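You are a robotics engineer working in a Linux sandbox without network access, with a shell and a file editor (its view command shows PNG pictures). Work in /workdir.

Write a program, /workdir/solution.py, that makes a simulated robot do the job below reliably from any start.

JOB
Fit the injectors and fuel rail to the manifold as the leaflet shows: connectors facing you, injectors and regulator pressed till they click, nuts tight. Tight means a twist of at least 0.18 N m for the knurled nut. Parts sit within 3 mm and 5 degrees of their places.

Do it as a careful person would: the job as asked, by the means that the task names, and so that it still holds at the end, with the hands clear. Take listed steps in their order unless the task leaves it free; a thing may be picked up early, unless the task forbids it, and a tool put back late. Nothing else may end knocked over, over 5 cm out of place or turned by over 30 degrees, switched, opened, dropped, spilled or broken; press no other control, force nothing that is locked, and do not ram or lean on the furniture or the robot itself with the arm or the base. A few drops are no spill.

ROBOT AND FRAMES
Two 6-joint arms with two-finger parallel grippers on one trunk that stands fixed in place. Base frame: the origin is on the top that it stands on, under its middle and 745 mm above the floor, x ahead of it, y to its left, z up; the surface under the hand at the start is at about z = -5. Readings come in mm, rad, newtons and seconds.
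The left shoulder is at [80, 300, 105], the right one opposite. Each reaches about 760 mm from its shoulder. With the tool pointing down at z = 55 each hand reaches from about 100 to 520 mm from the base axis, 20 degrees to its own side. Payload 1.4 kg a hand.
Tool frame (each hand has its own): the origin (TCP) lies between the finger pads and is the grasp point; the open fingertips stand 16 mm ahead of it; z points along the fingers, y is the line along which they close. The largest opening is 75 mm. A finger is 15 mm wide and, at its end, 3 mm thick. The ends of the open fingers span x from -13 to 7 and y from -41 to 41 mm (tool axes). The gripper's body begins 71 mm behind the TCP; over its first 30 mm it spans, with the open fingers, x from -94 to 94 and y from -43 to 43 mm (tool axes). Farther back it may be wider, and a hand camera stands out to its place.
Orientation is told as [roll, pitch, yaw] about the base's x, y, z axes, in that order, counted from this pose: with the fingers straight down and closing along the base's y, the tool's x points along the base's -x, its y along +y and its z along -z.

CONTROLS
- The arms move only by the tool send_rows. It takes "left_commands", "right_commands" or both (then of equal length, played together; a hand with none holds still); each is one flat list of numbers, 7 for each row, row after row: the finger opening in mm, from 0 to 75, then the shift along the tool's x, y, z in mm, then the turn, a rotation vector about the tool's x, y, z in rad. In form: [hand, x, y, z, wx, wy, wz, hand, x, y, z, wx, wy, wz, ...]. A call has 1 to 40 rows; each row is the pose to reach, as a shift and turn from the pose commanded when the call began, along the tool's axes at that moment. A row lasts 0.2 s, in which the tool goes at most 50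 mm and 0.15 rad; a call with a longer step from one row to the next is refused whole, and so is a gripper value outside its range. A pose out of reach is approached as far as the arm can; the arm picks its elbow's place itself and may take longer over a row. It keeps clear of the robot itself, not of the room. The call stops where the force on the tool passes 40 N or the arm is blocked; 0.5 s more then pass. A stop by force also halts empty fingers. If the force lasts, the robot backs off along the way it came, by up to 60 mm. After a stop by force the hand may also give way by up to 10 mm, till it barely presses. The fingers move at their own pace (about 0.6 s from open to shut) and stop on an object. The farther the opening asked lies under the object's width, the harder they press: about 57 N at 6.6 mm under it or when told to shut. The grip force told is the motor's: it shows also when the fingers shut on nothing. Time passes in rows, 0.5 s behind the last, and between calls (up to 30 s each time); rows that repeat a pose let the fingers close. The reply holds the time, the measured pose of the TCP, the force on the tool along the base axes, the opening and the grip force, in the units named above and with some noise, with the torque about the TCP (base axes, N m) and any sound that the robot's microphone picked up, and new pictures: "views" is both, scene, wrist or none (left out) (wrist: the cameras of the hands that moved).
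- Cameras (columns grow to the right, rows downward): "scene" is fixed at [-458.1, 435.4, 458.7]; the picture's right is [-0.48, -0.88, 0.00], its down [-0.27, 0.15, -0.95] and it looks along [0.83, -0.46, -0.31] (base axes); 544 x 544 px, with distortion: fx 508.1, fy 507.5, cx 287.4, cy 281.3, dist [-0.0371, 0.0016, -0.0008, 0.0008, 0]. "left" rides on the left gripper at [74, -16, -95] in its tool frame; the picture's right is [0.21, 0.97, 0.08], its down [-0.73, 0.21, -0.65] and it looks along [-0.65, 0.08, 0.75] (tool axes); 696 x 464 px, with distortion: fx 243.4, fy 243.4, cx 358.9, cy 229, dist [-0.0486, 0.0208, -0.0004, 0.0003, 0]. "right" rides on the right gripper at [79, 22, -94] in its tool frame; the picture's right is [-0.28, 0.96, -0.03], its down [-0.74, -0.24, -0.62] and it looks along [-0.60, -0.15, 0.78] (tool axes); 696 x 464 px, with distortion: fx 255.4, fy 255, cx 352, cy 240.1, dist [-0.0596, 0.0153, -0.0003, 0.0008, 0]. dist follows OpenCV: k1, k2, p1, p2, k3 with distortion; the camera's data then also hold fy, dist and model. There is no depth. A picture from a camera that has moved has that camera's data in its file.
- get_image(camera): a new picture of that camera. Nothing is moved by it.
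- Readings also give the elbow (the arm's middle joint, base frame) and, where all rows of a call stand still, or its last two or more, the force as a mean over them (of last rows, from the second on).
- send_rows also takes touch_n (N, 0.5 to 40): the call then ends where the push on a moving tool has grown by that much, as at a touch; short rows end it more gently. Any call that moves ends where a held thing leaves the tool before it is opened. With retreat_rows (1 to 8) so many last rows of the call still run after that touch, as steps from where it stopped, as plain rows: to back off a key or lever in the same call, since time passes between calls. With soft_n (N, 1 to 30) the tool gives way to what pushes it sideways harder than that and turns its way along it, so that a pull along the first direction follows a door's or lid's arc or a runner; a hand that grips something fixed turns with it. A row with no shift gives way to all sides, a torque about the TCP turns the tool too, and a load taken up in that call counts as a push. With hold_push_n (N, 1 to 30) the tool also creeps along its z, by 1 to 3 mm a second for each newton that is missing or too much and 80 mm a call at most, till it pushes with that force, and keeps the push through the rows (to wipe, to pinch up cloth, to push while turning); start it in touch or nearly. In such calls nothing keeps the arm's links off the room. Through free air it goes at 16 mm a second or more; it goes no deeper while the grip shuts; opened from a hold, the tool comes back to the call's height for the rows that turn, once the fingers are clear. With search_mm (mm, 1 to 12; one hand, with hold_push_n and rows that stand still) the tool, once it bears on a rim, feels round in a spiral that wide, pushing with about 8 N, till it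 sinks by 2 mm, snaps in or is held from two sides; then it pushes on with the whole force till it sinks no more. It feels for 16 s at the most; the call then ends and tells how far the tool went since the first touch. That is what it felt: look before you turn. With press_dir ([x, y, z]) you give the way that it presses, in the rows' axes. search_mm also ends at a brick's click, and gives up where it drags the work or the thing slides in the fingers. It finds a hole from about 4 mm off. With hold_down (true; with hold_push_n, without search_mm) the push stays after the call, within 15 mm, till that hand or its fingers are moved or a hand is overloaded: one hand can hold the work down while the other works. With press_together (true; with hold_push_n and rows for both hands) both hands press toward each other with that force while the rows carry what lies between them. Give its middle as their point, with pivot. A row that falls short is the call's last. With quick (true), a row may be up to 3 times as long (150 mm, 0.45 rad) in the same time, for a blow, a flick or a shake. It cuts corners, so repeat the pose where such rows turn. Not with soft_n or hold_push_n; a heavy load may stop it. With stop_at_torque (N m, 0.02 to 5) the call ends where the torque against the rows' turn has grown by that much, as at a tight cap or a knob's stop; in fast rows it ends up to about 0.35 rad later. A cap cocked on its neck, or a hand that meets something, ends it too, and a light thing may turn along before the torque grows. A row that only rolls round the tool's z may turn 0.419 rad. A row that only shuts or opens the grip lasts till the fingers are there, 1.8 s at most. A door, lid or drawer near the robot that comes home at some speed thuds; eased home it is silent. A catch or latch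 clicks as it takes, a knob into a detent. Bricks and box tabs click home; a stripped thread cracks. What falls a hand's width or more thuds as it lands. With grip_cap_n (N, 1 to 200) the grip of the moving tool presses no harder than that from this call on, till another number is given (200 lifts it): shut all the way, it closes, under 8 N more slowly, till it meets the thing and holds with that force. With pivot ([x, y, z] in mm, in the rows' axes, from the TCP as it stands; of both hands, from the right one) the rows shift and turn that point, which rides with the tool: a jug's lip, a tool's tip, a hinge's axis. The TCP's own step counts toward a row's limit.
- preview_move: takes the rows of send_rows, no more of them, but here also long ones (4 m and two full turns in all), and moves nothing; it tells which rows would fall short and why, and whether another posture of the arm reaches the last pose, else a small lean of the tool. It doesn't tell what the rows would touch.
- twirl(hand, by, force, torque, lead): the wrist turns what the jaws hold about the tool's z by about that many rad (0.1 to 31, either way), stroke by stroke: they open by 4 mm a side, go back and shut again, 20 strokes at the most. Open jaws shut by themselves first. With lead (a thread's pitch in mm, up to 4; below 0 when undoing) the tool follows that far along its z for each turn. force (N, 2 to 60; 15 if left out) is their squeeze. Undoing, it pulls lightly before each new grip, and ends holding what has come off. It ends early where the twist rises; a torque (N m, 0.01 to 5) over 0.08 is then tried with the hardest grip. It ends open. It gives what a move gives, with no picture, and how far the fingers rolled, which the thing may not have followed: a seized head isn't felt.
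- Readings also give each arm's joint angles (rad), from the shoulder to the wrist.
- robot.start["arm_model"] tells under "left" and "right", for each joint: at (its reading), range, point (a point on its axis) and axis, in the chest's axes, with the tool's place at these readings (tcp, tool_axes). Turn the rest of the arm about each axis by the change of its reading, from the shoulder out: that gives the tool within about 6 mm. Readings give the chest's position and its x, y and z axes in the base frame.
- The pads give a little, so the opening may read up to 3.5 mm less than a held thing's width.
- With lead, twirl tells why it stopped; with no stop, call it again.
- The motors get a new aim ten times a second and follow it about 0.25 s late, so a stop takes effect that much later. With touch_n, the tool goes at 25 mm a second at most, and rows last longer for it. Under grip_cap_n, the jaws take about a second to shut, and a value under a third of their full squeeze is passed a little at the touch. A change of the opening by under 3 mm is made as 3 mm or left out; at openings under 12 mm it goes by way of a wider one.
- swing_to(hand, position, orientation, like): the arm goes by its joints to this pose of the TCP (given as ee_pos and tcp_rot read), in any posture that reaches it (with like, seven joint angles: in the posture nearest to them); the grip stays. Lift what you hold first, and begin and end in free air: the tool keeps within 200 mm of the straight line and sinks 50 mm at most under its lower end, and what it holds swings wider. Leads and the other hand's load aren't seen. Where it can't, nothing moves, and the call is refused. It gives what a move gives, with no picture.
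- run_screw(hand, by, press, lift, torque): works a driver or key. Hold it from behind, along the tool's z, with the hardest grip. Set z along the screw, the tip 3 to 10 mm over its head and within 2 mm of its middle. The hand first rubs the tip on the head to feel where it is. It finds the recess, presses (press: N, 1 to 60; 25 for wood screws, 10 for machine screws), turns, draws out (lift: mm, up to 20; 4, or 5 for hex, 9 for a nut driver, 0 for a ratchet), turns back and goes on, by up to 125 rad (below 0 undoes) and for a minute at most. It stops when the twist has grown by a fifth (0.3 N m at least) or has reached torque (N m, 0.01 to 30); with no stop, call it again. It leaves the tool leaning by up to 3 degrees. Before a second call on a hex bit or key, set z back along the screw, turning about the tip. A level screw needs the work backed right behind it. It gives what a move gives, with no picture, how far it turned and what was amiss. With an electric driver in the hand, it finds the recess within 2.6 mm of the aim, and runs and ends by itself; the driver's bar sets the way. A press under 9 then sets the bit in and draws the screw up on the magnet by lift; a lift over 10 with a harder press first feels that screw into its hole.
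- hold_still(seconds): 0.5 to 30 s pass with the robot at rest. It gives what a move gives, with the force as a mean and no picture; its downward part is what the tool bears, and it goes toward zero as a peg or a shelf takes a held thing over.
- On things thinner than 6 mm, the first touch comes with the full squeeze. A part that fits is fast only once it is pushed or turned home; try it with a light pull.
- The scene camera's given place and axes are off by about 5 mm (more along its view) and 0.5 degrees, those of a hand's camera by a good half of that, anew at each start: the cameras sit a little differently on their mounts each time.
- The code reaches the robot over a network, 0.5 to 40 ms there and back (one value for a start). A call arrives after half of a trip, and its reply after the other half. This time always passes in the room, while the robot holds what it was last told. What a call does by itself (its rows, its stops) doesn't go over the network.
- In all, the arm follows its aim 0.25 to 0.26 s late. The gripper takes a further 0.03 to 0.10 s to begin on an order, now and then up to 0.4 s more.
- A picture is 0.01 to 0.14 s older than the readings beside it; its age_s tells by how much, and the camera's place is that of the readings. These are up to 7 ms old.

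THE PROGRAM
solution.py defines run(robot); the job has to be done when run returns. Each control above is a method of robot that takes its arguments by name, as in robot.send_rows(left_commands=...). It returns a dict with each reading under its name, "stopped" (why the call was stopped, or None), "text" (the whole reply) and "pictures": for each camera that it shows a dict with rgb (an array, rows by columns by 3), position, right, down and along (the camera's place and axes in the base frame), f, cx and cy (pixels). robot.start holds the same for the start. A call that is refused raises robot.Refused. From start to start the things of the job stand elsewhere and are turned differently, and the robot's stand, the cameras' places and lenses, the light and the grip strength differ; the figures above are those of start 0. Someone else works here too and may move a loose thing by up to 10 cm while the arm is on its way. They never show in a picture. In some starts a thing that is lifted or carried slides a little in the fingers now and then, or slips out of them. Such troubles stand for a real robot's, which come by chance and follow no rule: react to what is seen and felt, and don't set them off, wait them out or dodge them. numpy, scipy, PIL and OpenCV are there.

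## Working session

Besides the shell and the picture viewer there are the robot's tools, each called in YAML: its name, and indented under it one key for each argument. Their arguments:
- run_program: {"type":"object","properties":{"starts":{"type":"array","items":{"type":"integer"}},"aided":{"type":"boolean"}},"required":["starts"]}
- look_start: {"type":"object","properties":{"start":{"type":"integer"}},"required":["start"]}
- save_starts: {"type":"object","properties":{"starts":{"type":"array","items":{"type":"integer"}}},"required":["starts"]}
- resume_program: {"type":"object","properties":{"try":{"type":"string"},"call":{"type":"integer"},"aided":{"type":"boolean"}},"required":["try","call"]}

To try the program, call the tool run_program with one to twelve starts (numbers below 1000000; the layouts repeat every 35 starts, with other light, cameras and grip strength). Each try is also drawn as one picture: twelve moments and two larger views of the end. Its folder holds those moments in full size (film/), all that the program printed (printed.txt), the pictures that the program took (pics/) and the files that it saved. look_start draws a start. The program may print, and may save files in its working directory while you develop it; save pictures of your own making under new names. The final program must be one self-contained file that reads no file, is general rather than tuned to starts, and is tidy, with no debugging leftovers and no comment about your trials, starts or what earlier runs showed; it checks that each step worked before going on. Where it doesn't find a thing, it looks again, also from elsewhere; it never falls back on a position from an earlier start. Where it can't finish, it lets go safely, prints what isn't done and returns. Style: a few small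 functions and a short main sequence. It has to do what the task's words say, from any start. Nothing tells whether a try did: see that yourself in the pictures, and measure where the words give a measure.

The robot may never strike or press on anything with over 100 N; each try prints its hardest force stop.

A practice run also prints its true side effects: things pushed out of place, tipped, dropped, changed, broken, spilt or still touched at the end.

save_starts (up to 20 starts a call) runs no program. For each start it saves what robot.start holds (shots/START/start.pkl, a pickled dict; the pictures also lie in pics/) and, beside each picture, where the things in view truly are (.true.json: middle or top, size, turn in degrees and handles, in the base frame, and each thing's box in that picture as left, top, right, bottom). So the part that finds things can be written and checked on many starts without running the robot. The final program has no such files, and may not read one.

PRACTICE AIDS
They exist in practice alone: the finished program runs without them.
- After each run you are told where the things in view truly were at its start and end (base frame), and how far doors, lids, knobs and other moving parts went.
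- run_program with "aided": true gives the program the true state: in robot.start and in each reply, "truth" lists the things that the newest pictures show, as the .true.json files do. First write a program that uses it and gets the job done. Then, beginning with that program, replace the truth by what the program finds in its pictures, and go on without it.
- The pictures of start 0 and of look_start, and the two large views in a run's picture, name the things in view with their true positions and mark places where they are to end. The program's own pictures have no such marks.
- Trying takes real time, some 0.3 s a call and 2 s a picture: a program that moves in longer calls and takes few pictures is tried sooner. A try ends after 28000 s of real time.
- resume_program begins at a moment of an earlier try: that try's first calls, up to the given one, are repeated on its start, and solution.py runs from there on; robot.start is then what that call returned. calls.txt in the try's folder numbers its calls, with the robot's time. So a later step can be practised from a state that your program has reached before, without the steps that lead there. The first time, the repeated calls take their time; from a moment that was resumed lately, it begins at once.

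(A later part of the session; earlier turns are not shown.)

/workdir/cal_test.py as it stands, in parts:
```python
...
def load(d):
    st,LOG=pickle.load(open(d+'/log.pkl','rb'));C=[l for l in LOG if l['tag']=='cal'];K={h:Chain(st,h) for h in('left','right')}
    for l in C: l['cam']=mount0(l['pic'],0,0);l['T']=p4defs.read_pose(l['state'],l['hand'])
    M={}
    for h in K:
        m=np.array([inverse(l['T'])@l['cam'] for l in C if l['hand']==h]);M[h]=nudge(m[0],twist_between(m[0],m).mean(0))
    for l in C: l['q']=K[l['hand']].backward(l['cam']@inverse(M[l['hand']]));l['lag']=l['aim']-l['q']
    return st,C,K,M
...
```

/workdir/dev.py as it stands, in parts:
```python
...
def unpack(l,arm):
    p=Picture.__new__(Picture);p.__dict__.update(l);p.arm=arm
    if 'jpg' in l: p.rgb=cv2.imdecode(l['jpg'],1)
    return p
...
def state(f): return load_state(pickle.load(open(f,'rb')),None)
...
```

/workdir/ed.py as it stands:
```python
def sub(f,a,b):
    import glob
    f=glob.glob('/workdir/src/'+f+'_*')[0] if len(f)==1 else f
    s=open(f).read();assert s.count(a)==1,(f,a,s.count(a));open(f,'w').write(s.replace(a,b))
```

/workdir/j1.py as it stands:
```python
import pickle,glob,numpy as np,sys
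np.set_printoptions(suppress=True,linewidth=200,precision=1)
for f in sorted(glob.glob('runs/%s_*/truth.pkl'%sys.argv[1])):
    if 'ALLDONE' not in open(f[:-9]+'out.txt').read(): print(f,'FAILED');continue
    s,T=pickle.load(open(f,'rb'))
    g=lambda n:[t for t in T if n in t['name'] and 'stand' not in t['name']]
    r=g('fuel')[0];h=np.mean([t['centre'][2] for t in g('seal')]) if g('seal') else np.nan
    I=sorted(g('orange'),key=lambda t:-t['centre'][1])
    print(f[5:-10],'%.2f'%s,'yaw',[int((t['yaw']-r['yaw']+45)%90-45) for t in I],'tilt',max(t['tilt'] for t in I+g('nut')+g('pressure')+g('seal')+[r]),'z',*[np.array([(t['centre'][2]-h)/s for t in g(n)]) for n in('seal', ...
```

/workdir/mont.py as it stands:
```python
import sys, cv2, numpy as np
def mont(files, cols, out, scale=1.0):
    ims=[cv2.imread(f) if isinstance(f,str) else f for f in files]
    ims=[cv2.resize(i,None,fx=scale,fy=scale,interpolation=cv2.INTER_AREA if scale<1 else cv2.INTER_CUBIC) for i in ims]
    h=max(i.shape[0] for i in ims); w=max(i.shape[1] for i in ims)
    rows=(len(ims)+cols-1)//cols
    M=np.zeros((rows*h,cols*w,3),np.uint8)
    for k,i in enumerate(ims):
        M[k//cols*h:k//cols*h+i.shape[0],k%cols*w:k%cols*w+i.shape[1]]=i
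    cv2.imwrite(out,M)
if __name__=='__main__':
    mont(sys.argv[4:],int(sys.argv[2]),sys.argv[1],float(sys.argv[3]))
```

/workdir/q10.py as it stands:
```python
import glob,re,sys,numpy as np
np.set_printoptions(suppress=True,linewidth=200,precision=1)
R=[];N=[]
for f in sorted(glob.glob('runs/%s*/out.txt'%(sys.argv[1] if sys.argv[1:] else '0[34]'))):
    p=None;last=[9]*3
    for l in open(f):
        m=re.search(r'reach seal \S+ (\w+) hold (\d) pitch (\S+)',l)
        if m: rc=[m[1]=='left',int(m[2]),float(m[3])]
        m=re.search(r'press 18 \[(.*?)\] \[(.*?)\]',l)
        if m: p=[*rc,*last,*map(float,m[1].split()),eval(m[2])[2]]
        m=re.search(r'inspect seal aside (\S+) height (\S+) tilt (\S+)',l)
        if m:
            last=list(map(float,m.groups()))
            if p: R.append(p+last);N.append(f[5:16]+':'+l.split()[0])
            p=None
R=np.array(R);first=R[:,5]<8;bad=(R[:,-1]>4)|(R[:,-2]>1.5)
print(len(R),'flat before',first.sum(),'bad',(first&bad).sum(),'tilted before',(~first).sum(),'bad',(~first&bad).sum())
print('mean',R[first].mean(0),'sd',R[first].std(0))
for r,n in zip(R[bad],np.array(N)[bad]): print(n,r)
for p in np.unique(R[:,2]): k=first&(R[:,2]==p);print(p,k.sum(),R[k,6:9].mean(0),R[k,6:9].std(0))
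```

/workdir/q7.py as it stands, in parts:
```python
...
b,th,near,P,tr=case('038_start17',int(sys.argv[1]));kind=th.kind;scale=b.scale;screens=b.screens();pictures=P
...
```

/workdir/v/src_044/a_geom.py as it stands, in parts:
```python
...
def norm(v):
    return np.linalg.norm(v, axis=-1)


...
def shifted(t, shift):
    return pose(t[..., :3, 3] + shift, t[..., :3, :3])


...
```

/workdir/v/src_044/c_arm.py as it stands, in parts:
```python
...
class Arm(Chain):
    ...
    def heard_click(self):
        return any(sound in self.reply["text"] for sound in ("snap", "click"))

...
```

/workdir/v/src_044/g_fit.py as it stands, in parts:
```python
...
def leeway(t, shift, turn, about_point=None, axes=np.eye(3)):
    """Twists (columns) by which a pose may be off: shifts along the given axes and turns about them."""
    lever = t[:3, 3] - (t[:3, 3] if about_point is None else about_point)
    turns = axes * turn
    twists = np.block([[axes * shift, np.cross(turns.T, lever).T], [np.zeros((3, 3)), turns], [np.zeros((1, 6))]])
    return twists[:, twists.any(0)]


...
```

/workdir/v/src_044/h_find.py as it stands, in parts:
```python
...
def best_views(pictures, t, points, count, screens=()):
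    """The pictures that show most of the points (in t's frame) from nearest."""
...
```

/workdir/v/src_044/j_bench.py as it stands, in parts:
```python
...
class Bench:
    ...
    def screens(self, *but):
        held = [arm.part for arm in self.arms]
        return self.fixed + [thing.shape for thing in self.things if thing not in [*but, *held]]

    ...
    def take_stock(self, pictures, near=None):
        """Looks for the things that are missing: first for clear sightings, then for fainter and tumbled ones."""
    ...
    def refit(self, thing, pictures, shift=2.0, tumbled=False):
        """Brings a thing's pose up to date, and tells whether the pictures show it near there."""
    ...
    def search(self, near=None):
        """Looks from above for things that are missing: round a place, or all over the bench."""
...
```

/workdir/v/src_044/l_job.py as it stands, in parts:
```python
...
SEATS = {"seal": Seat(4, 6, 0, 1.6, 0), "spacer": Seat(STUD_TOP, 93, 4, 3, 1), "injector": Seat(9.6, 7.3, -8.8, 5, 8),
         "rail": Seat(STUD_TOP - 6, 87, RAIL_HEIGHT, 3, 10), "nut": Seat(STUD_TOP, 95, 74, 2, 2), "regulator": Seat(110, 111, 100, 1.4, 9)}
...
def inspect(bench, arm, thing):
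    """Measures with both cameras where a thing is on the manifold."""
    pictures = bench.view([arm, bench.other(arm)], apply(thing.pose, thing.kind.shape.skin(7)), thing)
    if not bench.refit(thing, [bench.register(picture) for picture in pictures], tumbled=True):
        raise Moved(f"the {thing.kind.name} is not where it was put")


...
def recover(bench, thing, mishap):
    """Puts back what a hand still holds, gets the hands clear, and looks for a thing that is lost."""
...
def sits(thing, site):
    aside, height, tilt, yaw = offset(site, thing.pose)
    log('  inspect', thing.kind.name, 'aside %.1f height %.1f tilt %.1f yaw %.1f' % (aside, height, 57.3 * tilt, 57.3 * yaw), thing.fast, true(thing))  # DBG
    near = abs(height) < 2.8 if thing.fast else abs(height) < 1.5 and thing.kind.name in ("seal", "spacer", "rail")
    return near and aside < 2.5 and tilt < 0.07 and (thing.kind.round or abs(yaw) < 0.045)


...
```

run_program:
  starts: [45,47,53,54,58,59,85,72,51,52]
  aided: true

```text
start 45: the program ran to its end; ended at 2952 s after 1979 calls; force stops 0; side effects: none; picture: runs/044_start45/film.png
truly, at the start (base frame, mm): injector seal middle [203.0, -3.0, 2.0], turned 121.0 degrees; injector seal middle [348.0, 354.0, 2.0], turned -108.0 degrees; injector seal middle [429.0, 369.0, 2.0], turned 62.0 degrees; injector seal middle [608.0, -307.0, 2.0], turned 89.0 degrees; fuel rail middle [290.0, -40.0, 21.0], turned -78.0 degrees; rail spacer middle [435.0, -422.0, 32.0], turned 150.0 degrees; rail spacer middle [382.0, -275.0, 32.0], turned 144.0 degrees; orange injector middle [133.0, 57.0, 6.0], turned 32.0 degrees; orange injector middle [351.0, -5.0, 15.0], turned 12.0 degrees; orange injector middle [452.0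, 231.0, 6.0], turned -46.0 degrees; orange injector middle [146.0, 224.0, 6.0], turned 129.0 degrees; knurled nut middle [218.0, -188.0, 4.0], turned -131.0 degrees; knurled nut middle [271.0, 197.0, 4.0], turned 59.0 degrees; pressure regulator middle [581.0, -246.0, 17.0], turned -7.0 degrees; regulator stand middle [393.0, -357.0, 7.0], turned -126.0 degrees; injector stand middle [338.0, 237.0, 11.0], turned -67.0 degrees
truly, at the end (base frame, mm): injector seal middle [420.0, -106.0, 47.0], turned -115.0 degrees; injector seal middle [438.0, -186.0, 47.0], turned -124.0 degrees; fuel rail middle [426.0, -68.0, 135.0], turned -77.0 degrees; rail spacer middle [456.0, -140.0, 81.0], turned 116.0 degrees; rail spacer middle [420.0, 20.0, 81.0], turned 130.0 degrees; orange injector middle [412.0, -109.0, 78.0], turned -78.0 degrees; orange injector middle [376.0, 50.0, 78.0], turned -77.0 degrees; orange injector middle [394.0, -29.0, 78.0], turned -77.0 degrees; orange injector middle [431.0, -188.0, 78.0], turned -77.0 degrees; knurled nut middle [457.0, -140.0, 130.0], turned 105.0 degrees; knurled nut middle [420.0, 19.0, 130.0], turned 166.0 degrees; pressure regulator middle [446.0, -228.0, 179.0], turned -92.0 degrees; injector stand middle [338.0, 237.0, 11.0], turned -67.0 degrees; regulator stand middle [393.0, -357.0, 7.0], turned -126.0 degrees

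start 47: the program ran to its end; ended at 2759 s after 1825 calls; force stops 1, the hardest at 40 N; side effects: none; picture: runs/044_start47/film.png
truly, at the start (base frame, mm): injector seal middle [71.0, 100.0, -4.0], turned -17.0 degrees; injector seal middle [184.0, -175.0, -4.0], turned -75.0 degrees; injector seal middle [404.0, -335.0, -4.0], turned -108.0 degrees; fuel rail middle [272.0, -127.0, 15.0], turned -83.0 degrees; rail spacer middle [439.0, -327.0, 24.0], turned 90.0 degrees; rail spacer middle [231.0, -481.0, 24.0], turned 5.0 degrees; orange injector middle [291.0, 100.0, 0.0], turned -43.0 degrees; orange injector middle [461.0, 276.0, 0.0], turned -34.0 degrees; orange injector middle [292.0, -91.0, 0.0], turned 2.0 degrees; orange injector middle [353.0, -182.0, 8.0], turned -176.0 degrees; knurled nut middle [604.0, 99.0, -2.0], turned 177.0 degrees; pressure regulator middle [504.0, -340.0, 10.0], turned 121.0 degrees; injector stand middle [420.0, 153.0, 11.0], turned -50.0 degrees; regulator stand middle [280.0, -418.0, 21.0], turned -73.0 degrees; leaflet middle [644.0, -136.0, 113.0], turned -90.0 degrees; leaflet middle [454.0, 645.0, 113.0], turned 179.0 degrees
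truly, at the end (base frame, mm): injector seal middle [403.0, -234.0, 38.0], turned -105.0 degrees; injector seal middle [377.0, -3.0, 38.0], turned 106.0 degrees; injector seal middle [386.0, -80.0, 38.0], turned -98.0 degrees; injector seal middle [395.0, -157.0, 38.0], turned 114.0 degrees; fuel rail middle [404.0, -121.0, 122.0], turned -84.0 degrees; rail spacer middle [408.0, -39.0, 71.0], turned 121.0 degrees; rail spacer middle [425.0, -193.0, 71.0], turned -34.0 degrees; orange injector middle [387.0, -158.0, 68.0], turned -84.0 degrees; orange injector middle [396.0, -235.0, 68.0], turned -84.0 degrees; orange injector middle [370.0, -5.0, 68.0], turned -84.0 degrees; orange injector middle [378.0, -81.0, 68.0], turned -83.0 degrees; knurled nut middle [408.0, -39.0, 117.0], turned 55.0 degrees; knurled nut middle [425.0, -193.0, 117.0], turned 132.0 degrees; pressure regulator middle [406.0, -274.0, 164.0], turned -86.0 degrees; regulator stand middle [280.0, -418.0, 21.0], turned -73.0 degrees; injector stand middle [420.0, 153.0, 11.0], turned -50.0 degrees

start 53: the program ran to its end; ended at 2489 s after 1680 calls; force stops 0; side effects: none; picture: runs/044_start53/film.png
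truly, at the start (base frame, mm): injector seal middle [252.0, 425.0, 2.0], turned -52.0 degrees; injector seal middle [547.0, 254.0, 2.0], turned -121.0 degrees; injector seal middle [495.0, 196.0, 2.0], turned -121.0 degrees; injector seal middle [188.0, 176.0, 2.0], turned -112.0 degrees; fuel rail middle [255.0, 35.0, 20.0], turned -90.0 degrees; rail spacer middle [206.0, -295.0, 30.0], turned -120.0 degrees; rail spacer middle [132.0, 37.0, 30.0], turned 66.0 degrees; orange injector middle [253.0, 411.0, 6.0], turned 63.0 degrees; orange injector middle [327.0, 292.0, 6.0], turned -40.0 degrees; orange injector middle [290.0, 220.0, 6.0], turned -104.0 degrees; orange injector middle [447.0, 473.0, 6.0], turned -103.0 degrees; knurled nut middle [313.0, -30.0, 4.0], turned -55.0 degrees; knurled nut middle [327.0, -396.0, 4.0], turned -93.0 degrees; injector stand middle [468.0, 306.0, 11.0], turned -131.0 degrees; regulator stand middle [291.0, -194.0, 7.0], turned -147.0 degrees; leaflet middle [640.0, -68.0, 130.0], turned -100.0 degrees
truly, at the end (base frame, mm): injector seal middle [371.0, -87.0, 44.0], turned 74.0 degrees; injector seal middle [378.0, -12.0, 44.0], turned -176.0 degrees; injector seal middle [385.0, 63.0, 44.0], turned 144.0 degrees; fuel rail middle [394.0, 21.0, 126.0], turned -95.0 degrees; rail spacer middle [400.0, -52.0, 76.0], turned -43.0 degrees; rail spacer middle [414.0, 99.0, 76.0], turned -145.0 degrees; orange injector middle [371.0, -11.0, 73.0], turned -95.0 degrees; orange injector middle [378.0, 64.0, 73.0], turned -95.0 degrees; orange injector middle [385.0, 139.0, 73.0], turned -96.0 degrees; orange injector middle [364.0, -87.0, 73.0], turned -96.0 degrees; knurled nut middle [414.0, 99.0, 121.0], turned 31.0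 degrees; knurled nut middle [400.0, -52.0, 121.0], turned 47.0 degrees; pressure regulator middle [366.0, -126.0, 167.0], turned -125.0 degrees; regulator stand middle [291.0, -194.0, 7.0], turned -147.0 degrees; injector stand middle [468.0, 306.0, 11.0], turned -131.0 degrees

start 54: the program ran to its end; ended at 2392 s after 1561 calls; force stops 0; side effects: none; picture: runs/044_start54/film.png
truly, at the start (base frame, mm): injector seal middle [322.0, -357.0, 4.0], turned -8.0 degrees; injector seal middle [159.0, 293.0, 4.0], turned 79.0 degrees; injector seal middle [215.0, 248.0, 4.0], turned 46.0 degrees; injector seal middle [470.0, -431.0, 4.0], turned 140.0 degrees; fuel rail middle [194.0, -164.0, 24.0], turned 86.0 degrees; rail spacer middle [377.0, -402.0, 34.0], turned 84.0 degrees; rail spacer middle [436.0, -363.0, 34.0], turned -58.0 degrees; orange injector middle [282.0, 157.0, 9.0], turned -167.0 degrees; orange injector middle [437.0, 313.0, 9.0], turned -136.0 degrees; orange injector middle [125.0, 83.0, 9.0], turned -76.0 degrees; orange injector middle [433.0, 53.0, 14.0], turned 90.0 degrees; knurled nut middle [277.0, 265.0, 7.0], turned -151.0 degrees; pressure regulator middle [248.0, -476.0, 19.0], turned 20.0 degrees; injector stand middle [401.0, 177.0, 14.0], turned -102.0 degrees; regulator stand middle [250.0, -398.0, 9.0], turned -100.0 degrees; leaflet middle [605.0, -211.0, 134.0], turned -90.0 degrees
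truly, at the end (base frame, mm): injector seal middle [350.0, -96.0, 49.0], turned -104.0 degrees; injector seal middle [344.0, -259.0, 49.0], turned -91.0 degrees; injector seal middle [353.0, -14.0, 49.0], turned 100.0 degrees; injector seal middle [346.0, -177.0, 49.0], turned -33.0 degrees; fuel rail middle [362.0, -141.0, 138.0], turned -92.0 degrees; rail spacer middle [373.0, -219.0, 83.0], turned -179.0 degrees; rail spacer middle [379.0, -56.0, 83.0], turned -38.0 degrees; orange injector middle [342.0, -96.0, 80.0], turned -91.0 degrees; orange injector middle [336.0, -259.0, 80.0], turned -91.0 degrees; orange injector middle [339.0, -177.0, 80.0], turned -92.0 degrees; orange injector middle [345.0, -14.0, 80.0], turned -93.0 degrees; knurled nut middle [373.0, -219.0, 132.0], turned 0.0 degrees; knurled nut middle [379.0, -56.0, 132.0], turned 82.0 degrees; pressure regulator middle [339.0, -300.0, 182.0], turned 159.0 degrees; regulator stand middle [250.0, -398.0, 9.0], turned -100.0 degrees; injector stand middle [401.0, 177.0, 14.0], turned -102.0 degrees

start 58: the program ran to its end; ended at 2886 s after 2003 calls; force stops 0; side effects: none; picture: runs/044_start58/film.png
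truly, at the start (base frame, mm): injector seal middle [201.0, 376.0, 3.0], turned 81.0 degrees; injector seal middle [333.0, 60.0, 3.0], turned 61.0 degrees; injector seal middle [301.0, 332.0, 3.0], turned 172.0 degrees; injector seal middle [136.0, -141.0, 3.0], turned 28.0 degrees; fuel rail middle [222.0, 75.0, 22.0], turned -97.0 degrees; rail spacer middle [330.0, -11.0, 32.0], turned 141.0 degrees; rail spacer middle [388.0, -182.0, 32.0], turned 112.0 degrees; orange injector middle [602.0, 270.0, 8.0], turned 80.0 degrees; orange injector middle [595.0, 416.0, 8.0], turned -174.0 degrees; orange injector middle [348.0, 333.0, 8.0], turned -138.0 degrees; orange injector middle [344.0, 240.0, 8.0], turned -105.0 degrees; knurled nut middle [497.0, 244.0, 6.0], turned -139.0 degrees; pressure regulator middle [377.0, -313.0, 18.0], turned 52.0 degrees; injector stand middle [436.0, 323.0, 12.0], turned -94.0 degrees; regulator stand middle [266.0, -282.0, 8.0], turned 55.0 degrees; leaflet middle [663.0, -46.0, 124.0], turned -87.0 degrees
truly, at the end (base frame, mm): injector seal middle [389.0, -82.0, 46.0], turned -75.0 degrees; injector seal middle [394.0, -5.0, 47.0], turned -147.0 degrees; fuel rail middle [410.0, 29.0, 131.0], turned -94.0 degrees; rail spacer middle [429.0, 110.0, 79.0], turned -102.0 degrees; rail spacer middle [418.0, -45.0, 79.0], turned 36.0 degrees; orange injector middle [387.0, -4.0, 77.0], turned -93.0 degrees; orange injector middle [382.0, -82.0, 76.0], turned -92.0 degrees; orange injector middle [391.0, 74.0, 76.0], turned -94.0 degrees; orange injector middle [396.0, 151.0, 76.0], turned -94.0 degrees; knurled nut middle [428.0, 111.0, 126.0], turned -34.0 degrees; knurled nut middle [418.0, -45.0, 126.0], turned -120.0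 degrees; pressure regulator middle [386.0, -123.0, 173.0], turned 146.0 degrees; regulator stand middle [266.0, -282.0, 8.0], turned 55.0 degrees; injector stand middle [436.0, 323.0, 12.0], turned -94.0 degrees

start 59: the program ran to its end; ended at 3421 s after 2111 calls; force stops 0; side effects: none; picture: runs/044_start59/film.png
truly, at the start (base frame, mm): injector seal middle [234.0, 200.0, -4.0], turned -177.0 degrees; injector seal middle [551.0, -320.0, -4.0], turned -44.0 degrees; injector seal middle [556.0, 237.0, -4.0], turned 36.0 degrees; injector seal middle [454.0, -309.0, -4.0], turned 30.0 degrees; fuel rail middle [272.0, 3.0, 14.0], turned -111.0 degrees; rail spacer middle [430.0, -224.0, 24.0], turned 81.0 degrees; rail spacer middle [422.0, -162.0, 24.0], turned -4.0 degrees; orange injector middle [458.0, 256.0, 1.0], turned 137.0 degrees; orange injector middle [173.0, 247.0, 1.0], turned 159.0 degrees; orange injector middle [521.0, 400.0, 1.0], turned 135.0 degrees; orange injector middle [124.0, 105.0, 1.0], turned 145.0 degrees; knurled nut middle [131.0, 47.0, -1.0], turned -114.0 degrees; knurled nut middle [202.0, 66.0, -1.0], turned -35.0 degrees; injector stand middle [413.0, 361.0, 5.0], turned -89.0 degrees; regulator stand middle [272.0, -282.0, 1.0], turned -117.0 degrees; leaflet middle [637.0, -12.0, 117.0], turned -87.0 degrees
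truly, at the end (base frame, mm): injector seal middle [380.0, -91.0, 37.0], turned 134.0 degrees; injector seal middle [385.0, 58.0, 37.0], turned 92.0 degrees; injector seal middle [383.0, -16.0, 37.0], turned 171.0 degrees; fuel rail middle [397.0, 17.0, 118.0], turned -92.0 degrees; rail spacer middle [407.0, -54.0, 69.0], turned -173.0 degrees; rail spacer middle [412.0, 94.0, 69.0], turned 63.0 degrees; orange injector middle [380.0, 133.0, 66.0], turned -92.0 degrees; orange injector middle [378.0, 58.0, 66.0], turned -91.0 degrees; orange injector middle [373.0, -90.0, 66.0], turned -91.0 degrees; orange injector middle [376.0, -16.0, 66.0], turned -92.0 degrees; knurled nut middle [407.0, -54.0, 113.0], turned -85.0 degrees; knurled nut middle [412.0, 95.0, 113.0], turned 156.0 degrees; pressure regulator middle [378.0, -128.0, 158.0], turned 159.0 degrees; regulator stand middle [272.0, -282.0, 1.0], turned -117.0 degrees; injector stand middle [413.0, 361.0, 5.0], turned -89.0 degrees

start 85: the program ran to its end; ended at 2518 s after 1567 calls; force stops 1, the hardest at 40 N; side effects: none; picture: runs/044_start85/film.png
truly, at the start (base frame, mm): injector seal middle [568.0, 258.0, -5.0], turned 83.0 degrees; injector seal middle [326.0, 220.0, -5.0], turned -97.0 degrees; injector seal middle [378.0, -444.0, -5.0], turned -51.0 degrees; fuel rail middle [246.0, -43.0, 13.0], turned -81.0 degrees; rail spacer middle [435.0, -404.0, 23.0], turned 129.0 degrees; rail spacer middle [218.0, -431.0, 23.0], turned -129.0 degrees; orange injector middle [426.0, -86.0, 36.0], turned -63.0 degrees; orange injector middle [548.0, 270.0, 5.0], turned 147.0 degrees; orange injector middle [275.0, 341.0, 0.0], turned 94.0 degrees; orange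 injector middle [308.0, -17.0, 0.0], turned 171.0 degrees; knurled nut middle [435.0, 310.0, -2.0], turned 112.0 degrees; knurled nut middle [196.0, -236.0, -2.0], turned -70.0 degrees; pressure regulator middle [308.0, -482.0, 9.0], turned 80.0 degrees; regulator stand middle [304.0, -398.0, 0.0], turned -95.0 degrees; injector stand middle [415.0, 120.0, 4.0], turned -92.0 degrees; leaflet middle [498.0, 597.0, 133.0], turned -177.0 degrees
truly, at the end (base frame, mm): injector seal middle [392.0, -254.0, 36.0], turned -104.0 degrees; injector seal middle [381.0, -32.0, 36.0], turned -65.0 degrees; injector seal middle [385.0, -106.0, 36.0], turned 168.0 degrees; injector seal middle [388.0, -179.0, 36.0], turned 141.0 degrees; fuel rail middle [399.0, -146.0, 117.0], turned -87.0 degrees; rail spacer middle [408.0, -67.0, 67.0], turned -164.0 degrees; rail spacer middle [415.0, -215.0, 67.0], turned -38.0 degrees; orange injector middle [377.0, -106.0, 65.0], turned -89.0 degrees; orange injector middle [381.0, -180.0, 65.0], turned -87.0 degrees; orange injector middle [385.0, -254.0, 65.0], turned -87.0 degrees; orange injector middle [373.0, -33.0, 65.0], turned -86.0 degrees; knurled nut middle [415.0, -215.0, 112.0], turned 153.0 degrees; knurled nut middle [408.0, -68.0, 112.0], turned -23.0 degrees; pressure regulator middle [393.0, -291.0, 156.0], turned -173.0 degrees; regulator stand middle [304.0, -398.0, 0.0], turned -95.0 degrees; injector stand middle [415.0, 120.0, 4.0], turned -92.0 degrees

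start 72: the program ran to its end; ended at 2595 s after 1625 calls; force stops 0; side effects: none; picture: runs/044_start72/film.png
truly, at the start (base frame, mm): injector seal middle [456.0, -427.0, 3.0], turned -168.0 degrees; injector seal middle [281.0, 96.0, 3.0], turned 157.0 degrees; injector seal middle [326.0, -190.0, 3.0], turned -46.0 degrees; injector seal middle [260.0, 132.0, 3.0], turned -85.0 degrees; fuel rail middle [190.0, -264.0, 22.0], turned 94.0 degrees; rail spacer middle [297.0, -261.0, 32.0], turned 141.0 degrees; rail spacer middle [450.0, -489.0, 32.0], turned 147.0 degrees; orange injector middle [382.0, -10.0, 14.0], turned 98.0 degrees; orange injector middle [181.0, -7.0, 7.0], turned 63.0 degrees; orange injector middle [444.0, 99.0, 7.0], turned 171.0 degrees; orange injector middle [465.0, 1.0, 18.0], turned -71.0 degrees; knurled nut middle [437.0, 244.0, 5.0], turned 33.0 degrees; knurled nut middle [196.0, 209.0, 5.0], turned -49.0 degrees; pressure regulator middle [192.0, -506.0, 17.0], turned -53.0 degrees; injector stand middle [369.0, 148.0, 12.0], turned -84.0 degrees; leaflet middle [456.0, 559.0, 127.0], turned -174.0 degrees
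truly, at the end (base frame, mm): injector seal middle [393.0, -226.0, 46.0], turned -67.0 degrees; injector seal middle [384.0, -148.0, 46.0], turned 150.0 degrees; injector seal middle [375.0, -69.0, 46.0], turned 16.0 degrees; injector seal middle [401.0, -304.0, 46.0], turned 0.0 degrees; fuel rail middle [402.0, -189.0, 132.0], turned -84.0 degrees; rail spacer middle [405.0, -105.0, 79.0], turned -171.0 degrees; rail spacer middle [423.0, -262.0, 79.0], turned -141.0 degrees; orange injector middle [367.0, -70.0, 76.0], turned -85.0 degrees; orange injector middle [394.0, -305.0, 76.0], turned -82.0 degrees; orange injector middle [385.0, -227.0, 76.0], turned -83.0 degrees; orange injector middle [376.0, -148.0, 76.0], turned -85.0 degrees; knurled nut middle [406.0, -105.0, 127.0], turned 180.0 degrees; knurled nut middle [424.0, -262.0, 127.0], turned -167.0 degrees; pressure regulator middle [404.0, -345.0, 174.0], turned -150.0 degrees; regulator stand middle [338.0, -490.0, 8.0], turned -58.0 degrees; injector stand middle [369.0, 148.0, 12.0], turned -84.0 degrees

start 51: the program ran to its end; ended at 2747 s after 1513 calls; force stops 3, the hardest at 57 N; side effects: none; picture: runs/044_start51/film.png
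truly, at the start (base frame, mm): injector seal middle [501.0, 57.0, 3.0], turned 136.0 degrees; injector seal middle [471.0, 23.0, 3.0], turned -128.0 degrees; injector seal middle [269.0, 121.0, 3.0], turned 171.0 degrees; fuel rail middle [326.0, -158.0, 23.0], turned -78.0 degrees; rail spacer middle [533.0, -488.0, 33.0], turned -97.0 degrees; rail spacer middle [584.0, -510.0, 33.0], turned -67.0 degrees; orange injector middle [459.0, 51.0, 8.0], turned -128.0 degrees; orange injector middle [115.0, 46.0, 8.0], turned -151.0 degrees; orange injector middle [149.0, -80.0, 8.0], turned -142.0 degrees; orange injector middle [205.0, -207.0, 8.0], turned -102.0 degrees; knurled nut middle [486.0, -548.0, 6.0], turned 128.0 degrees; pressure regulator middle [519.0, -403.0, 19.0], turned -5.0 degrees; injector stand middle [470.0, 127.0, 20.0], turned -9.0 degrees; leaflet middle [444.0, 579.0, 130.0], turned -163.0 degrees; regulator stand middle [464.0, -413.0, 9.0], turned -96.0 degrees
truly, at the end (base frame, mm): injector seal middle [410.0, -145.0, 48.0], turned -118.0 degrees; injector seal middle [394.0, -66.0, 49.0], turned 25.0 degrees; injector seal middle [441.0, -305.0, 49.0], turned -162.0 degrees; injector seal middle [426.0, -225.0, 48.0], turned 113.0 degrees; fuel rail middle [432.0, -185.0, 137.0], turned -79.0 degrees; rail spacer middle [429.0, -100.0, 83.0], turned -90.0 degrees; rail spacer middle [460.0, -260.0, 83.0], turned -59.0 degrees; orange injector middle [386.0, -67.0, 80.0], turned -79.0 degrees; orange injector middle [434.0, -307.0, 80.0], turned -78.0 degrees; orange injector middle [418.0, -227.0, 80.0], turned -79.0 degrees; orange injector middle [402.0, -147.0, 80.0], turned -78.0 degrees; knurled nut middle [373.0, -432.0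, 6.0], turned 113.0 degrees; knurled nut middle [486.0, -548.0, 6.0], turned 128.0 degrees; pressure regulator middle [519.0, -403.0, 19.0], turned -5.0 degrees; regulator stand middle [464.0, -413.0, 9.0], turned -96.0 degrees; leaflet middle [443.0, 582.0, 130.0], turned -164.0 degrees

start 52: the program ran to its end; ended at 2615 s after 1692 calls; force stops 0; side effects: none; picture: runs/044_start52/film.png
truly, at the start (base frame, mm): injector seal middle [618.0, 219.0, 2.0], turned 141.0 degrees; injector seal middle [359.0, 122.0, 2.0], turned 149.0 degrees; injector seal middle [279.0, 265.0, 2.0], turned 103.0 degrees; injector seal middle [500.0, -109.0, 2.0], turned 77.0 degrees; fuel rail middle [132.0, -177.0, 20.0], turned 173.0 degrees; rail spacer middle [272.0, -386.0, 29.0], turned 16.0 degrees; rail spacer middle [363.0, -367.0, 29.0], turned 174.0 degrees; orange injector middle [385.0, 207.0, 6.0], turned -41.0 degrees; orange injector middle [99.0, 67.0, 6.0], turned 168.0 degrees; orange injector middle [549.0, 297.0, 6.0], turned -133.0 degrees; orange injector middle [273.0, 35.0, 6.0], turned 37.0 degrees; knurled nut middle [316.0, -438.0, 4.0], turned 15.0 degrees; pressure regulator middle [265.0, -101.0, 16.0], turned -73.0 degrees; injector stand middle [483.0, 176.0, 11.0], turned -139.0 degrees; regulator stand middle [175.0, -335.0, 7.0], turned -144.0 degrees; leaflet middle [638.0, -150.0, 127.0], turned -97.0 degrees
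truly, at the end (base frame, mm): injector seal middle [347.0, -244.0, 43.0], turned -93.0 degrees; injector seal middle [374.0, -96.0, 43.0], turned -11.0 degrees; injector seal middle [360.0, -170.0, 43.0], turned -63.0 degrees; injector seal middle [387.0, -23.0, 43.0], turned 176.0 degrees; fuel rail middle [379.0, -139.0, 124.0], turned -100.0 degrees; rail spacer middle [378.0, -212.0, 75.0], turned 57.0 degrees; rail spacer middle [406.0, -64.0, 75.0], turned -139.0 degrees; orange injector middle [353.0, -169.0, 72.0], turned -100.0 degrees; orange injector middle [367.0, -95.0, 72.0], turned -100.0 degrees; orange injector middle [339.0, -242.0, 72.0], turned -101.0 degrees; orange injector middle [380.0, -21.0, 72.0], turned -102.0 degrees; knurled nut middle [379.0, -211.0, 119.0], turned 145.0 degrees; knurled nut middle [406.0, -64.0, 119.0], turned 42.0 degrees; pressure regulator middle [338.0, -281.0, 164.0], turned -87.0 degrees; regulator stand middle [175.0, -335.0, 7.0], turned -144.0 degrees; injector stand middle [483.0, 176.0, 11.0], turned -139.0 degrees
```

```bash
cd /workdir; python3 j1.py 044; N=12 ./mis 044; python3 q10.py 044 2>/dev/null | cut -c1-150 | head -6; tail -n 30 runs/044_start51/out.txt | grep -A8 FAILED | cut -c1-150 | grep Mishap
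```

```text
044_start45 1.07 yaw [0, 0, -1, 0] tilt 2 z [0. 0. 0. 0.] [28.9 28.9 28.9 28.9] [31.7 31.7] [77.3 77.3] [82.] [123.]
044_start47 1.02 yaw [0, 1, 0, 0] tilt 180 z [0. 0. 0. 0.] [29.4 29.4 29.4 29.4] [32.4 32.4] [77.5 77.5] [82.4] [123.7]
runs/044_start51/truth.pkl FAILED
044_start52 0.98 yaw [-2, 0, 0, -1] tilt 1 z [0. 0. 0. 0.] [29.5 29.5 29.5 29.5] [32.5 32.5] [77.3 77.3] [82.4] [123.1]
044_start53 0.99 yaw [-1, 0, 0, -1] tilt 2 z [0. 0. 0. 0.] [29.2 29.2 29.2 29.2] [32.2 32.2] [77.4 77.4] [82.5] [123.7]
044_start54 1.07 yaw [-1, 1, 0, 1] tilt 3 z [0. 0. 0. 0.] [28.9 28.9 28.9 28.9] [31.7 31.7] [77.5 77.5] [83.1] [124.1]
044_start58 1.03 yaw [0, 0, 1, 2] tilt 1 z [-0.2 -0.2 -0.2  0.7] [30. 29. 29. 29.] [31.9 31.9] [77.7 77.7] [82.6] [123.6]
044_start59 0.98 yaw [0, 1, 0, 1] tilt 180 z [0. 0. 0. 0.] [29.6 29.6 29.6 29.6] [32.7 32.7] [77.7 77.7] [82.8] [123.6]
044_start72 1.03 yaw [-1, -1, 1, 2] tilt 2 z [0. 0. 0. 0.] [29. 29. 29. 29.] [31.9 31.9] [78.3 78.3] [83.1] [123.7]
044_start85 0.97 yaw [1, -2, 0, 0] tilt 1 z [0. 0. 0. 0.] [29.8 29.8 29.8 29.8] [31.8 31.8] [78. 78.] [83.2] [123.2]
== runs/044_start45
262 the fingers missed the seal [take] 
1850 the regulator is gone [take] 
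== runs/044_start47
118  (left hand): force 40 N  [push_seal, press] 
154  (right hand): SLIP [approach, travel] 
208 the seal was left to rock [put_down] 
866  (right hand): SLIP [approach, travel] 
1348 the nut is gone [take] 
== runs/044_start51
497 the injector is gone [take] 
713  (left hand): SLIP [put_down, approach, travel] 
963 no hand can get at the rail [click_in, close_on, reach] 
963 no hand can get at the rail [click_in, close_on, reach] 
963 no hand can get at the rail [click_in, close_on, reach] 
== runs/044_start52
== runs/044_start53
233 no hand can take the seal [plan] 
386 the injector is gone [take] 
1557 the regulator is gone [take] 
== runs/044_start54
== runs/044_start58
217 the fingers missed the seal [take] 
256 the fingers missed the seal [take] 
== runs/044_start59
137  (left hand): SLIP [take, rise] 
713  (right hand): SLIP [take, rise] 
1229  (right hand): SLIP [approach, travel] 
1304  (left hand): SLIP [take, rise] 
1350  (left hand): SLIP [take, rise] 
1392  (left hand): SLIP [put_down, approach, travel] 
1556  (left hand): SLIP [put_down, approach, travel] 
== runs/044_start72
526 the injector is gone [take] 
802 the fingers missed the rail [take] 
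== runs/044_start85
158  (right hand): force 40 N  [push_seal, press] 
607 the injector is gone [take] 
1441 the fingers missed the regulator [take] 
28 flat before 26 bad 1 tilted before 2 bad 0
mean [ 0.3  0.   1.1  0.8  3.8  1.8 -0.8  0.5 -3.4 18.9  0.3  0.   1.1] sd [0.5 0.  3.3 0.3 1.  1.5 1.7 2.7 1.2 1.6 0.2 0.1 0.8]
044_start52:251 [ 0.   0.   0.   0.8  3.9  0.8  1.2  2.1 -1.3 17.8  0.7 -0.4  4.6]
0.0 23 [-0.6  0.5 -3.5] [1.7 2.7 1.2]
7.0 2 [-2.1  1.  -3.3] [1.2 3.7 0.1]
15.0 1 [-3.4 -0.1 -1. ] [0. 0. 0.]
    raise Mishap(f"no {name} was found")
<run_path>.Mishap: no rail was found
```

```bash
cd /workdir; A=895 N=40 W=210 ./lg 044_start51 'plan|grip|refit|register|feel|sight|press|inspect|MISHAP|!!|thud|joint'; ls runs/044_start51/s | tail -12
```

```text
897 1544 register right 0.48 [0.74 0.45 0.62 1. -0.22 0.58] doubt 0
904 1553 !! send_rows None heard: snap
904 1553 press 15 [1.1 1.47 -1.61] [1.3 0.8 17.2] True
915 1569 register right 0.47 [0.6 -0.39 0.64 -0.57 1.78 1.53] doubt 0
915 1569 register left 0.51 [0.82 -0.9 -0.51 3.42 1.92 0.92] doubt 0
915 1569 refit injector 0.53 1.33 [-0.32 -0.58 0.29 0.03 -0.11 -1.36]
915 1569 inspect injector aside 0.7 height 0.3 tilt 0.1 yaw -1.4 True [([434 -307 80] tilt 1 yaw -79 [32 128])]
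915 1569 plan rail [308.82 -173.34 22.62] direct 2.04 right hold 0 pitch 7 [411.69 -190.48 111.93]
921 1594 refit rail 0.32 0.76 [0.61 0.7 0.94 -0.01 0.69 0.34]
927 1599 grip rail width 21.3 of 18.9 53.7 off [0.95 -0.09 0.34]
940 1618 register left 0.53 [-0.73 -0.96 0.42 1.8 3.11 -1.84] doubt 0
941 1618 register right 0.26 [1.15 -0.99 1.25 3.67 1.09 2.05] doubt 0
941 1618 sight rail 0.42 1 [0.78 -0.07 2.3 -0.44 -0.28 0.06]
946 1623 register left 0.54 [0.11 -0.06 0.31 0.31 1.29 0.41] doubt 0
947 1623 register right 0.28 [-0.16 0.43 -0.24 1.79 3.73 1.63] doubt 0
947 1623 sight rail 0.47 1 [-0.27 0.04 -0.24 -0.33 -0.09 -0.06]
947 1623 feel [1.02 -2.27 3.22] -> [-0.29 0.83 -8.59] seen [-0.52 1.03 -8.61] [2.2 0 -3.6] [([432 -185 154] tilt 4 yaw -79 [127 182])]
950 1631 press 10 [-2.5 -0.4 -0.96] [-1.2 0.1 6.7] False
963 1647 register right 0.45 [0.15 0.08 2.26 -3.89 -1.43 1.77] doubt 0
963 1647 register left 0.46 [0.73 -1.05 0.3 2.63 4.73 -0.6 ] doubt 0
963 1647 refit rail 0.41 0.99 [0.31 0.58 0.46 0.38 -0.4 -0.11]
963 1647 inspect rail aside 1.2 height 1.7 tilt 1 yaw 0 False [([432 -186 137] tilt 1 yaw -79 [111 164])]
963 1647 MISHAP no hand can get at the rail [click_in close_on reach] [([432 -186 137] tilt 1 yaw -79 [111 164])]
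963 1647 MISHAP no hand can get at the rail [click_in close_on reach] [([432 -186 137] tilt 1 yaw -79 [111 164])]
963 1647 MISHAP no hand can get at the rail [click_in close_on reach] [([432 -186 137] tilt 1 yaw -79 [111 164])]
996 1733 !! send_rows None left hand out of reach approached as far as the arm can: row 35 (row 35: joint 4 at its end (1 is at the shoulder); short by 8 mm and 0.035 rad)
1011 1766 !! send_rows None left hand out of reach approached as far as the arm can: row 17 (row 17: the arm cant take that pose from this posture; short by 24 mm and 0.087 rad)
1366 2444 !! send_rows None left hand out of reach approached as far as the arm can: row 16 (row 16: the arm cant take that pose from this posture; short by 20 mm and 0.105 rad)
1467 2637 !! send_rows stopped in row 4 (right hand): the force on the tool passed its limit at 44 N 
1478 2653 !! send_rows stopped in row 5 (right hand): the force on the tool passed its limit at 57 N 
1480 2656 !! send_rows stopped in row 9 (right hand): the force on the tool passed its limit at 46 N 
1480 2656 !! refused swing_to it found no way there; nothing moved
0941_sight.pkl
0941_state.pkl
0947_sight.jpg
0947_sight.pkl
0963_refit.jpg
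0963_refit.pkl
0963_state.pkl
0989_search.pkl
1113_search.pkl
1236_search.pkl
1362_search.pkl
1480_search.pkl
```

```bash
cd /workdir; grep -c "press 34" runs/0[34]*/out.txt | grep -v ":0"; grep -h "press 2[28]" runs/0[34]*/out.txt | awk '{print $4,$NF}' | sort | uniq -c; for k in rail spacer; do echo -n "$k: "; grep -h "inspect $k" runs/03[3-9]*/out.txt runs/04*/out.txt | awk '{print $8}' | sort -n | tr '\n' ' ' | cut -c1-900; echo; done; for k in injector regulator nut seal; do echo -n "$k done: "; grep -h -B1 "done $k" runs/03[3-9]*/out.txt runs/04*/out.txt | grep inspect | awk '{print $8}' | sort -n | sed -n '1p;2p;$p' | tr '\n' ' '; echo; done;  grep -h -B1 "state seen" runs/03[3-9]*/out.txt runs/04*/out.txt | grep "inspect.*True" | cut -c1-120 | head -20
```

```text
runs/031_start3/out.txt:1
runs/032_start0/out.txt:22
runs/032_start2/out.txt:22
runs/037_start19/out.txt:1
runs/037_start22/out.txt:1
runs/042_start55/out.txt:1
runs/042_start57/out.txt:1
     50 22 False
     76 22 True
     49 28 False
      1 28 True
rail: -0.2 0.2 0.3 0.3 0.3 0.3 0.3 0.4 0.5 0.5 0.5 0.5 0.5 0.6 0.6 0.6 0.6 0.6 0.6 0.6 0.6 0.7 0.7 0.7 0.7 0.7 0.7 0.8 0.8 0.8 0.8 0.9 0.9 0.9 1.0 1.0 1.1 1.1 1.1 1.1 1.2 1.2 1.2 1.2 1.3 1.3 1.4 1.4 1.5 1.7 1.7 2.0 2.1 2.3 

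spacer: -0.3 -0.1 -0.0 -0.0 0.0 0.1 0.1 0.1 0.1 0.1 0.1 0.2 0.2 0.2 0.2 0.2 0.2 0.2 0.2 0.2 0.2 0.2 0.3 0.3 0.3 0.3 0.3 0.3 0.3 0.3 0.3 0.3 0.3 0.3 0.3 0.3 0.3 0.3 0.3 0.4 0.4 0.4 0.4 0.4 0.4 0.4 0.4 0.4 0.4 0.4 0.4 0.4 0.4 0.4 0.4 0.4 0.5 0.5 0.5 0.5 0.5 0.5 0.5 0.5 0.5 0.5 0.5 0.5 0.5 0.5 0.5 0.5 0.5 0.5 0.5 0.5 0.5 0.5 0.5 0.6 0.6 0.6 0.6 0.6 0.6 0.6 0.6 0.6 0.6 0.6 0.6 0.6 0.6 0.6 0.7 0.7 0.7 0.7 0.7 0.7 0.7 0.7 0.7 0.7 0.8 0.8 0.8 0.8 0.8 0.8 0.8 0.9 1.5 

injector done: -0.4 -0.4 1.6 
regulator done: -2.5 -2.1 0.3 
nut done: -0.6 -0.1 1.7 
seal done: -0.4 -0.3 1.4 
1528 2200   inspect regulator aside 0.4 height -1.4 tilt 4.2 yaw 82.6 True [([429.0, -189.0, 181.0], 'tilt', 4, 'yaw', 8
1495 2363   inspect nut aside 3.0 height -0.7 tilt 7.6 yaw 0.5 True [([402.0, -203.0, 134.0], 'tilt', 0, 'yaw', -107.0, 
756 1270   inspect injector aside 0.5 height -0.2 tilt 0.4 yaw -4.1 True [([361.0, -225.0, 72.0], 'tilt', 0, 'yaw', -91.
649 997   inspect injector aside 0.1 height -0.0 tilt 0.3 yaw -2.6 True [([376.0, -42.0, 68.0], 'tilt', 0, 'yaw', -99.0,
```

```bash
cd /workdir; cat > e.py <<'E'
from ed import sub
sub('l','''    near = abs(height) < 2.8 if thing.fast else abs(height) < 1.5 and thing.kind.name in ("seal", "spacer", "rail")
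    return near and aside < 2.5 and tilt < 0.07 and (thing.kind.round or abs(yaw) < 0.045)
''','''    return ((thing.fast or thing.kind.name in ("seal", "spacer", "rail")) and -4 < height < (1.5 if thing.kind.name == "seal" else 2.8)
            and aside < 2.5 and tilt < 0.07 and (thing.kind.round or abs(yaw) < 0.045))
''')
sub('l','''    seat, entered = SEATS[name], False
''','''    seat, entered, unsure = SEATS[name], False, False
''')
sub('l','''                inspect(bench, (finish if entered else set_in)(bench, thing, site), thing)
                thing.fitted = sits(thing, site)
''','''                inspect(bench, bench.arms[0] if unsure and entered else (finish if entered else set_in)(bench, thing, site), thing)
                thing.fitted, unsure = sits(thing, site), False
''')
sub('l','''            recover(bench, blocker or thing, mishap)
''','''            thing.fast, unsure = thing.fast or any(arm.heard_click() for arm in bench.arms), not unsure
            recover(bench, blocker or thing, mishap)
''')
sub('l','''for force in (15, 22, 28, 34)) or thing.fast
''','''for force in (15, 22, 28, 34)) or thing.fast or height < 1
''')
sub('j','''    def refit(self, thing, pictures, shift=2.0, tumbled=False):''','''    def refit(self, thing, pictures, tumbled=False, least=0.45):''')
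sub('j','thing.kind.leeway(thing.pose, shift, tumbled)','thing.kind.leeway(thing.pose, 2, tumbled)')
sub('j','''        if worth > 0.45:
            thing.pose = t
        return worth > 0.45''','''        if worth > least:
            thing.pose = t
        return worth > least''')
sub('j','''            self.take_stock(pictures, near)

''','''            self.take_stock(pictures, near)
        return pictures

''')
sub('j','''        count = len(self.things)
        self.things.remove(thing)
        self.search(thing.middle)
        if len(self.things) < count:
''','''        """Looks for a thing round its last place, then right there, and then everywhere."""
        count = len(self.things)
        self.things.remove(thing)
        views = best_views(self.search(thing.middle), thing.pose, thing.kind.inside, 3, self.screens())
        if len(self.things) < count and views and self.refit(thing, views, tumbled=True, least=0.62):
            self.things.append(thing)
        if len(self.things) < count:
''')
E
PYTHONPATH=. python3 e.py; grep -n "refit(" src/*; cat > z1.py <<'E'
from dev import *
import dev
dev.log=lambda *a:None
for f in sorted(glob.glob('runs/04[234]*/s/*_search.pkl')):
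    near,L=pickle.load(open(f,'rb'))
    if near is None: continue
    s=[x for x in sorted(glob.glob(f[:-15]+'*_state.pkl')) if x[:-10]<f[:-11]][-1]
    b=state(s);th=min(b.things,key=lambda t:norm(t.middle-near))
    for a in b.arms:
        if a.part: th=a.part;th.pose=a.held;a.part=None
    th.pose=shifted(th.pose,near-th.middle)
    P=[unpack(l,[a for a in b.arms if a.name==l['hand']][0]) for l in L];b.things.remove(th)
    V=best_views(P,th.pose,th.kind.inside,3,b.screens());out=[]
    dev.log=lambda *a:out.append(a[2])
    if V: b.refit(th,V,True)
    why=[l for l in open(f[:-17]+'out.txt') if l.startswith('%d '%int(s[-14:-10])) and 'MISHAP' in l][-1]
    if out and float(out[0].split()[1])>.3 or 'no hand' in why: print(f[5:-11],th.kind.name,out,why[16:60])
E
python3 z1.py
```

```text
src/j_bench.py:127:    def refit(self, thing, pictures, tumbled=False, least=0.45):
src/j_bench.py:164:        if len(self.things) < count and views and self.refit(thing, views, tumbled=True, least=0.62):
src/k_grip.py:166:    if not bench.refit(thing, [picture]) and in_view:
src/l_job.py:22:    if not bench.refit(thing, [bench.register(picture) for picture in pictures], tumbled=True):
042_start15/s/0208 seal ['0.52 0.86'] he fingers missed the seal ['set_in', 'bring
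042_start15/s/0263 seal ['0.71 1.18'] he fingers missed the seal ['set_in', 'bring
042_start15/s/0362 seal ['0.62 1.04'] he fingers missed the seal ['set_in', 'bring
042_start15/s/1088 injector ['0.21 0.42']  the injector is gone ['set_in', 'bring', 't
042_start16/s/1812 regulator ['0.16 0.50']  the regulator is gone ['set_in', 'bring', '
042_start40/s/1017 rail ['0.26 0.61'] the rail was left to rock ['set_in', 'bring'
042_start42/s/1728 regulator ['0.40 1.20']  the fingers missed the regulator ['set_in',
042_start48/s/0276 seal ['0.20 0.33'] he seal was left to rock ['set_in', 'bring',
043_start50/s/0460 seal ['0.69 1.14'] o hand can get at the seal ['set_aside', 'sh
044_start45/s/0287 seal ['0.29 0.49'] he fingers missed the seal ['set_in', 'bring
044_start45/s/1878 regulator ['0.21 0.64']  the regulator is gone ['set_in', 'bring', '
044_start47/s/0233 seal ['0.31 0.51'] he seal was left to rock ['set_in', 'bring',
044_start51/s/0989 rail ['0.32 0.77'] no hand can get at the rail ['click_in', 'cl
044_start58/s/0242 seal ['0.64 1.07'] he fingers missed the seal ['set_in', 'bring
044_start58/s/0281 seal ['0.55 0.91'] he fingers missed the seal ['set_in', 'bring
044_start72/s/0827 rail ['0.22 0.52'] the fingers missed the rail ['set_in', 'brin
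044_start85/s/1469 regulator ['0.29 0.87']  the fingers missed the regulator ['set_in',
```

```bash
cd /workdir; sed -i 's/least=0.62/least=0.68/' src/j_bench.py; for r in 044_start58 042_start42 044_start85 044_start72 044_start45 043_start41; do grep -E "plan|grip |refit|missed" runs/$r/out.txt | grep -B3 missed | sed -E "s/\['set.*take'\]//; s/'//g; s/\.0\b//g; s/ +/ /g; s/\[ /[/g; s/,//g" | cut -c1-130; done
```

```text
199 324 plan seal [393.96 -4.78 50.46] direct 1.55 right hold 0 pitch 0 [392.86 -4.04 42.77]
205 338 refit seal 0.61 1.02 [-0.33 -0.03 -0.39 0.12 0.34 -2. ]
214 346 grip seal width 30.2 of 20.5 7 off [-0.85 -0.2 0.37]
217 349 MISHAP the fingers missed the seal [([395 -5 49] tilt 22 yaw 137 [40 59])]
242 385 plan seal [394.31 -5.86 50.71] direct 3.62 right hold 0 pitch -7 [392.86 -4.04 42.77]
246 403 refit seal 0.63 1.05 [-1.19 0.51 -0.49 -0.05 0.16 -2.43]
253 414 grip seal width 31 of 20.5 5.1 off [-0.54 -0.53 1.84]
256 417 MISHAP the fingers missed the seal [([395 -5 49] tilt 22 yaw 137 [40 59])]
1686 2456 plan regulator [209.91 -15.83 18.75] direct 1.33 right hold 0 pitch 60 [414.22 -140.63 134.05]
1690 2459 refit regulator 0.47 1.41 [1.78 1.89 1.52 0.17 -0.14 -0.82]
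1697 2465 grip regulator width 36.3 of 29.7 41.3 off [-1.88 -1.31 -0.62]
1700 2468 MISHAP the fingers missed the regulator [([214 -20 13] tilt 104 yaw -87 [-15 42])]
1426 2305 plan regulator [309.83 -484.6 19.89] direct 1.06 right hold 0 pitch 53 [394.44 -290.98 138.14]
1432 2325 refit regulator 0.49 1.50 [1.18 -1.77 2.56 -1.13 0.19 0.16]
1438 2330 grip regulator width 37.6 of 30.6 41.7 off [-0.5 0.67 1.05]
1441 2334 MISHAP the fingers missed the regulator [([308 -483 9] tilt 104 yaw 80 [-17 35])]
786 1310 plan rail [201.14 -251.04 21.87] direct 1.93 right hold 0 pitch 7 [387.09 -185.24 109.33]
792 1333 refit rail 0.20 0.48 [4.18 -1.32 -0.27 0.11 -2.22 -0.38]
799 1339 grip rail width 21.4 of 18.2 56.2 off [-0.26 0.1 -0.8 ]
802 1343 MISHAP the fingers missed the rail [([197 -321 22] tilt 0 yaw 93 [-3 46])]
245 412 plan seal [416.42 -110.14 54.73] direct 0.88 right hold 0 pitch 0 [418.47 -106.29 44.72]
251 425 refit seal 0.35 0.56 [1.82 -1.56 0.22 0.03 0.02 0.31]
259 434 grip seal width 0 of 21.5 35.6 off [-0.37 -1.29 -7.37]
262 437 MISHAP the fingers missed the seal [([419 -108 49] tilt 41 yaw 137 [36 63])]
234 417 plan seal [250.67 -41.63 8.97] relay 2.71 right hold 0 pitch -45 [227.85 -94.31 0. ]
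237 450 refit seal 0.53 0.88 [-0.24 -1.05 0.05 -3.71 -1.82 -2.72]
244 459 grip seal width 0.4 of 20.5 0 off [3.39 -0.69 -5.21]
247 462 MISHAP the fingers missed the seal [([260 -56 4] tilt 0 yaw -169 [-2 9])]
```

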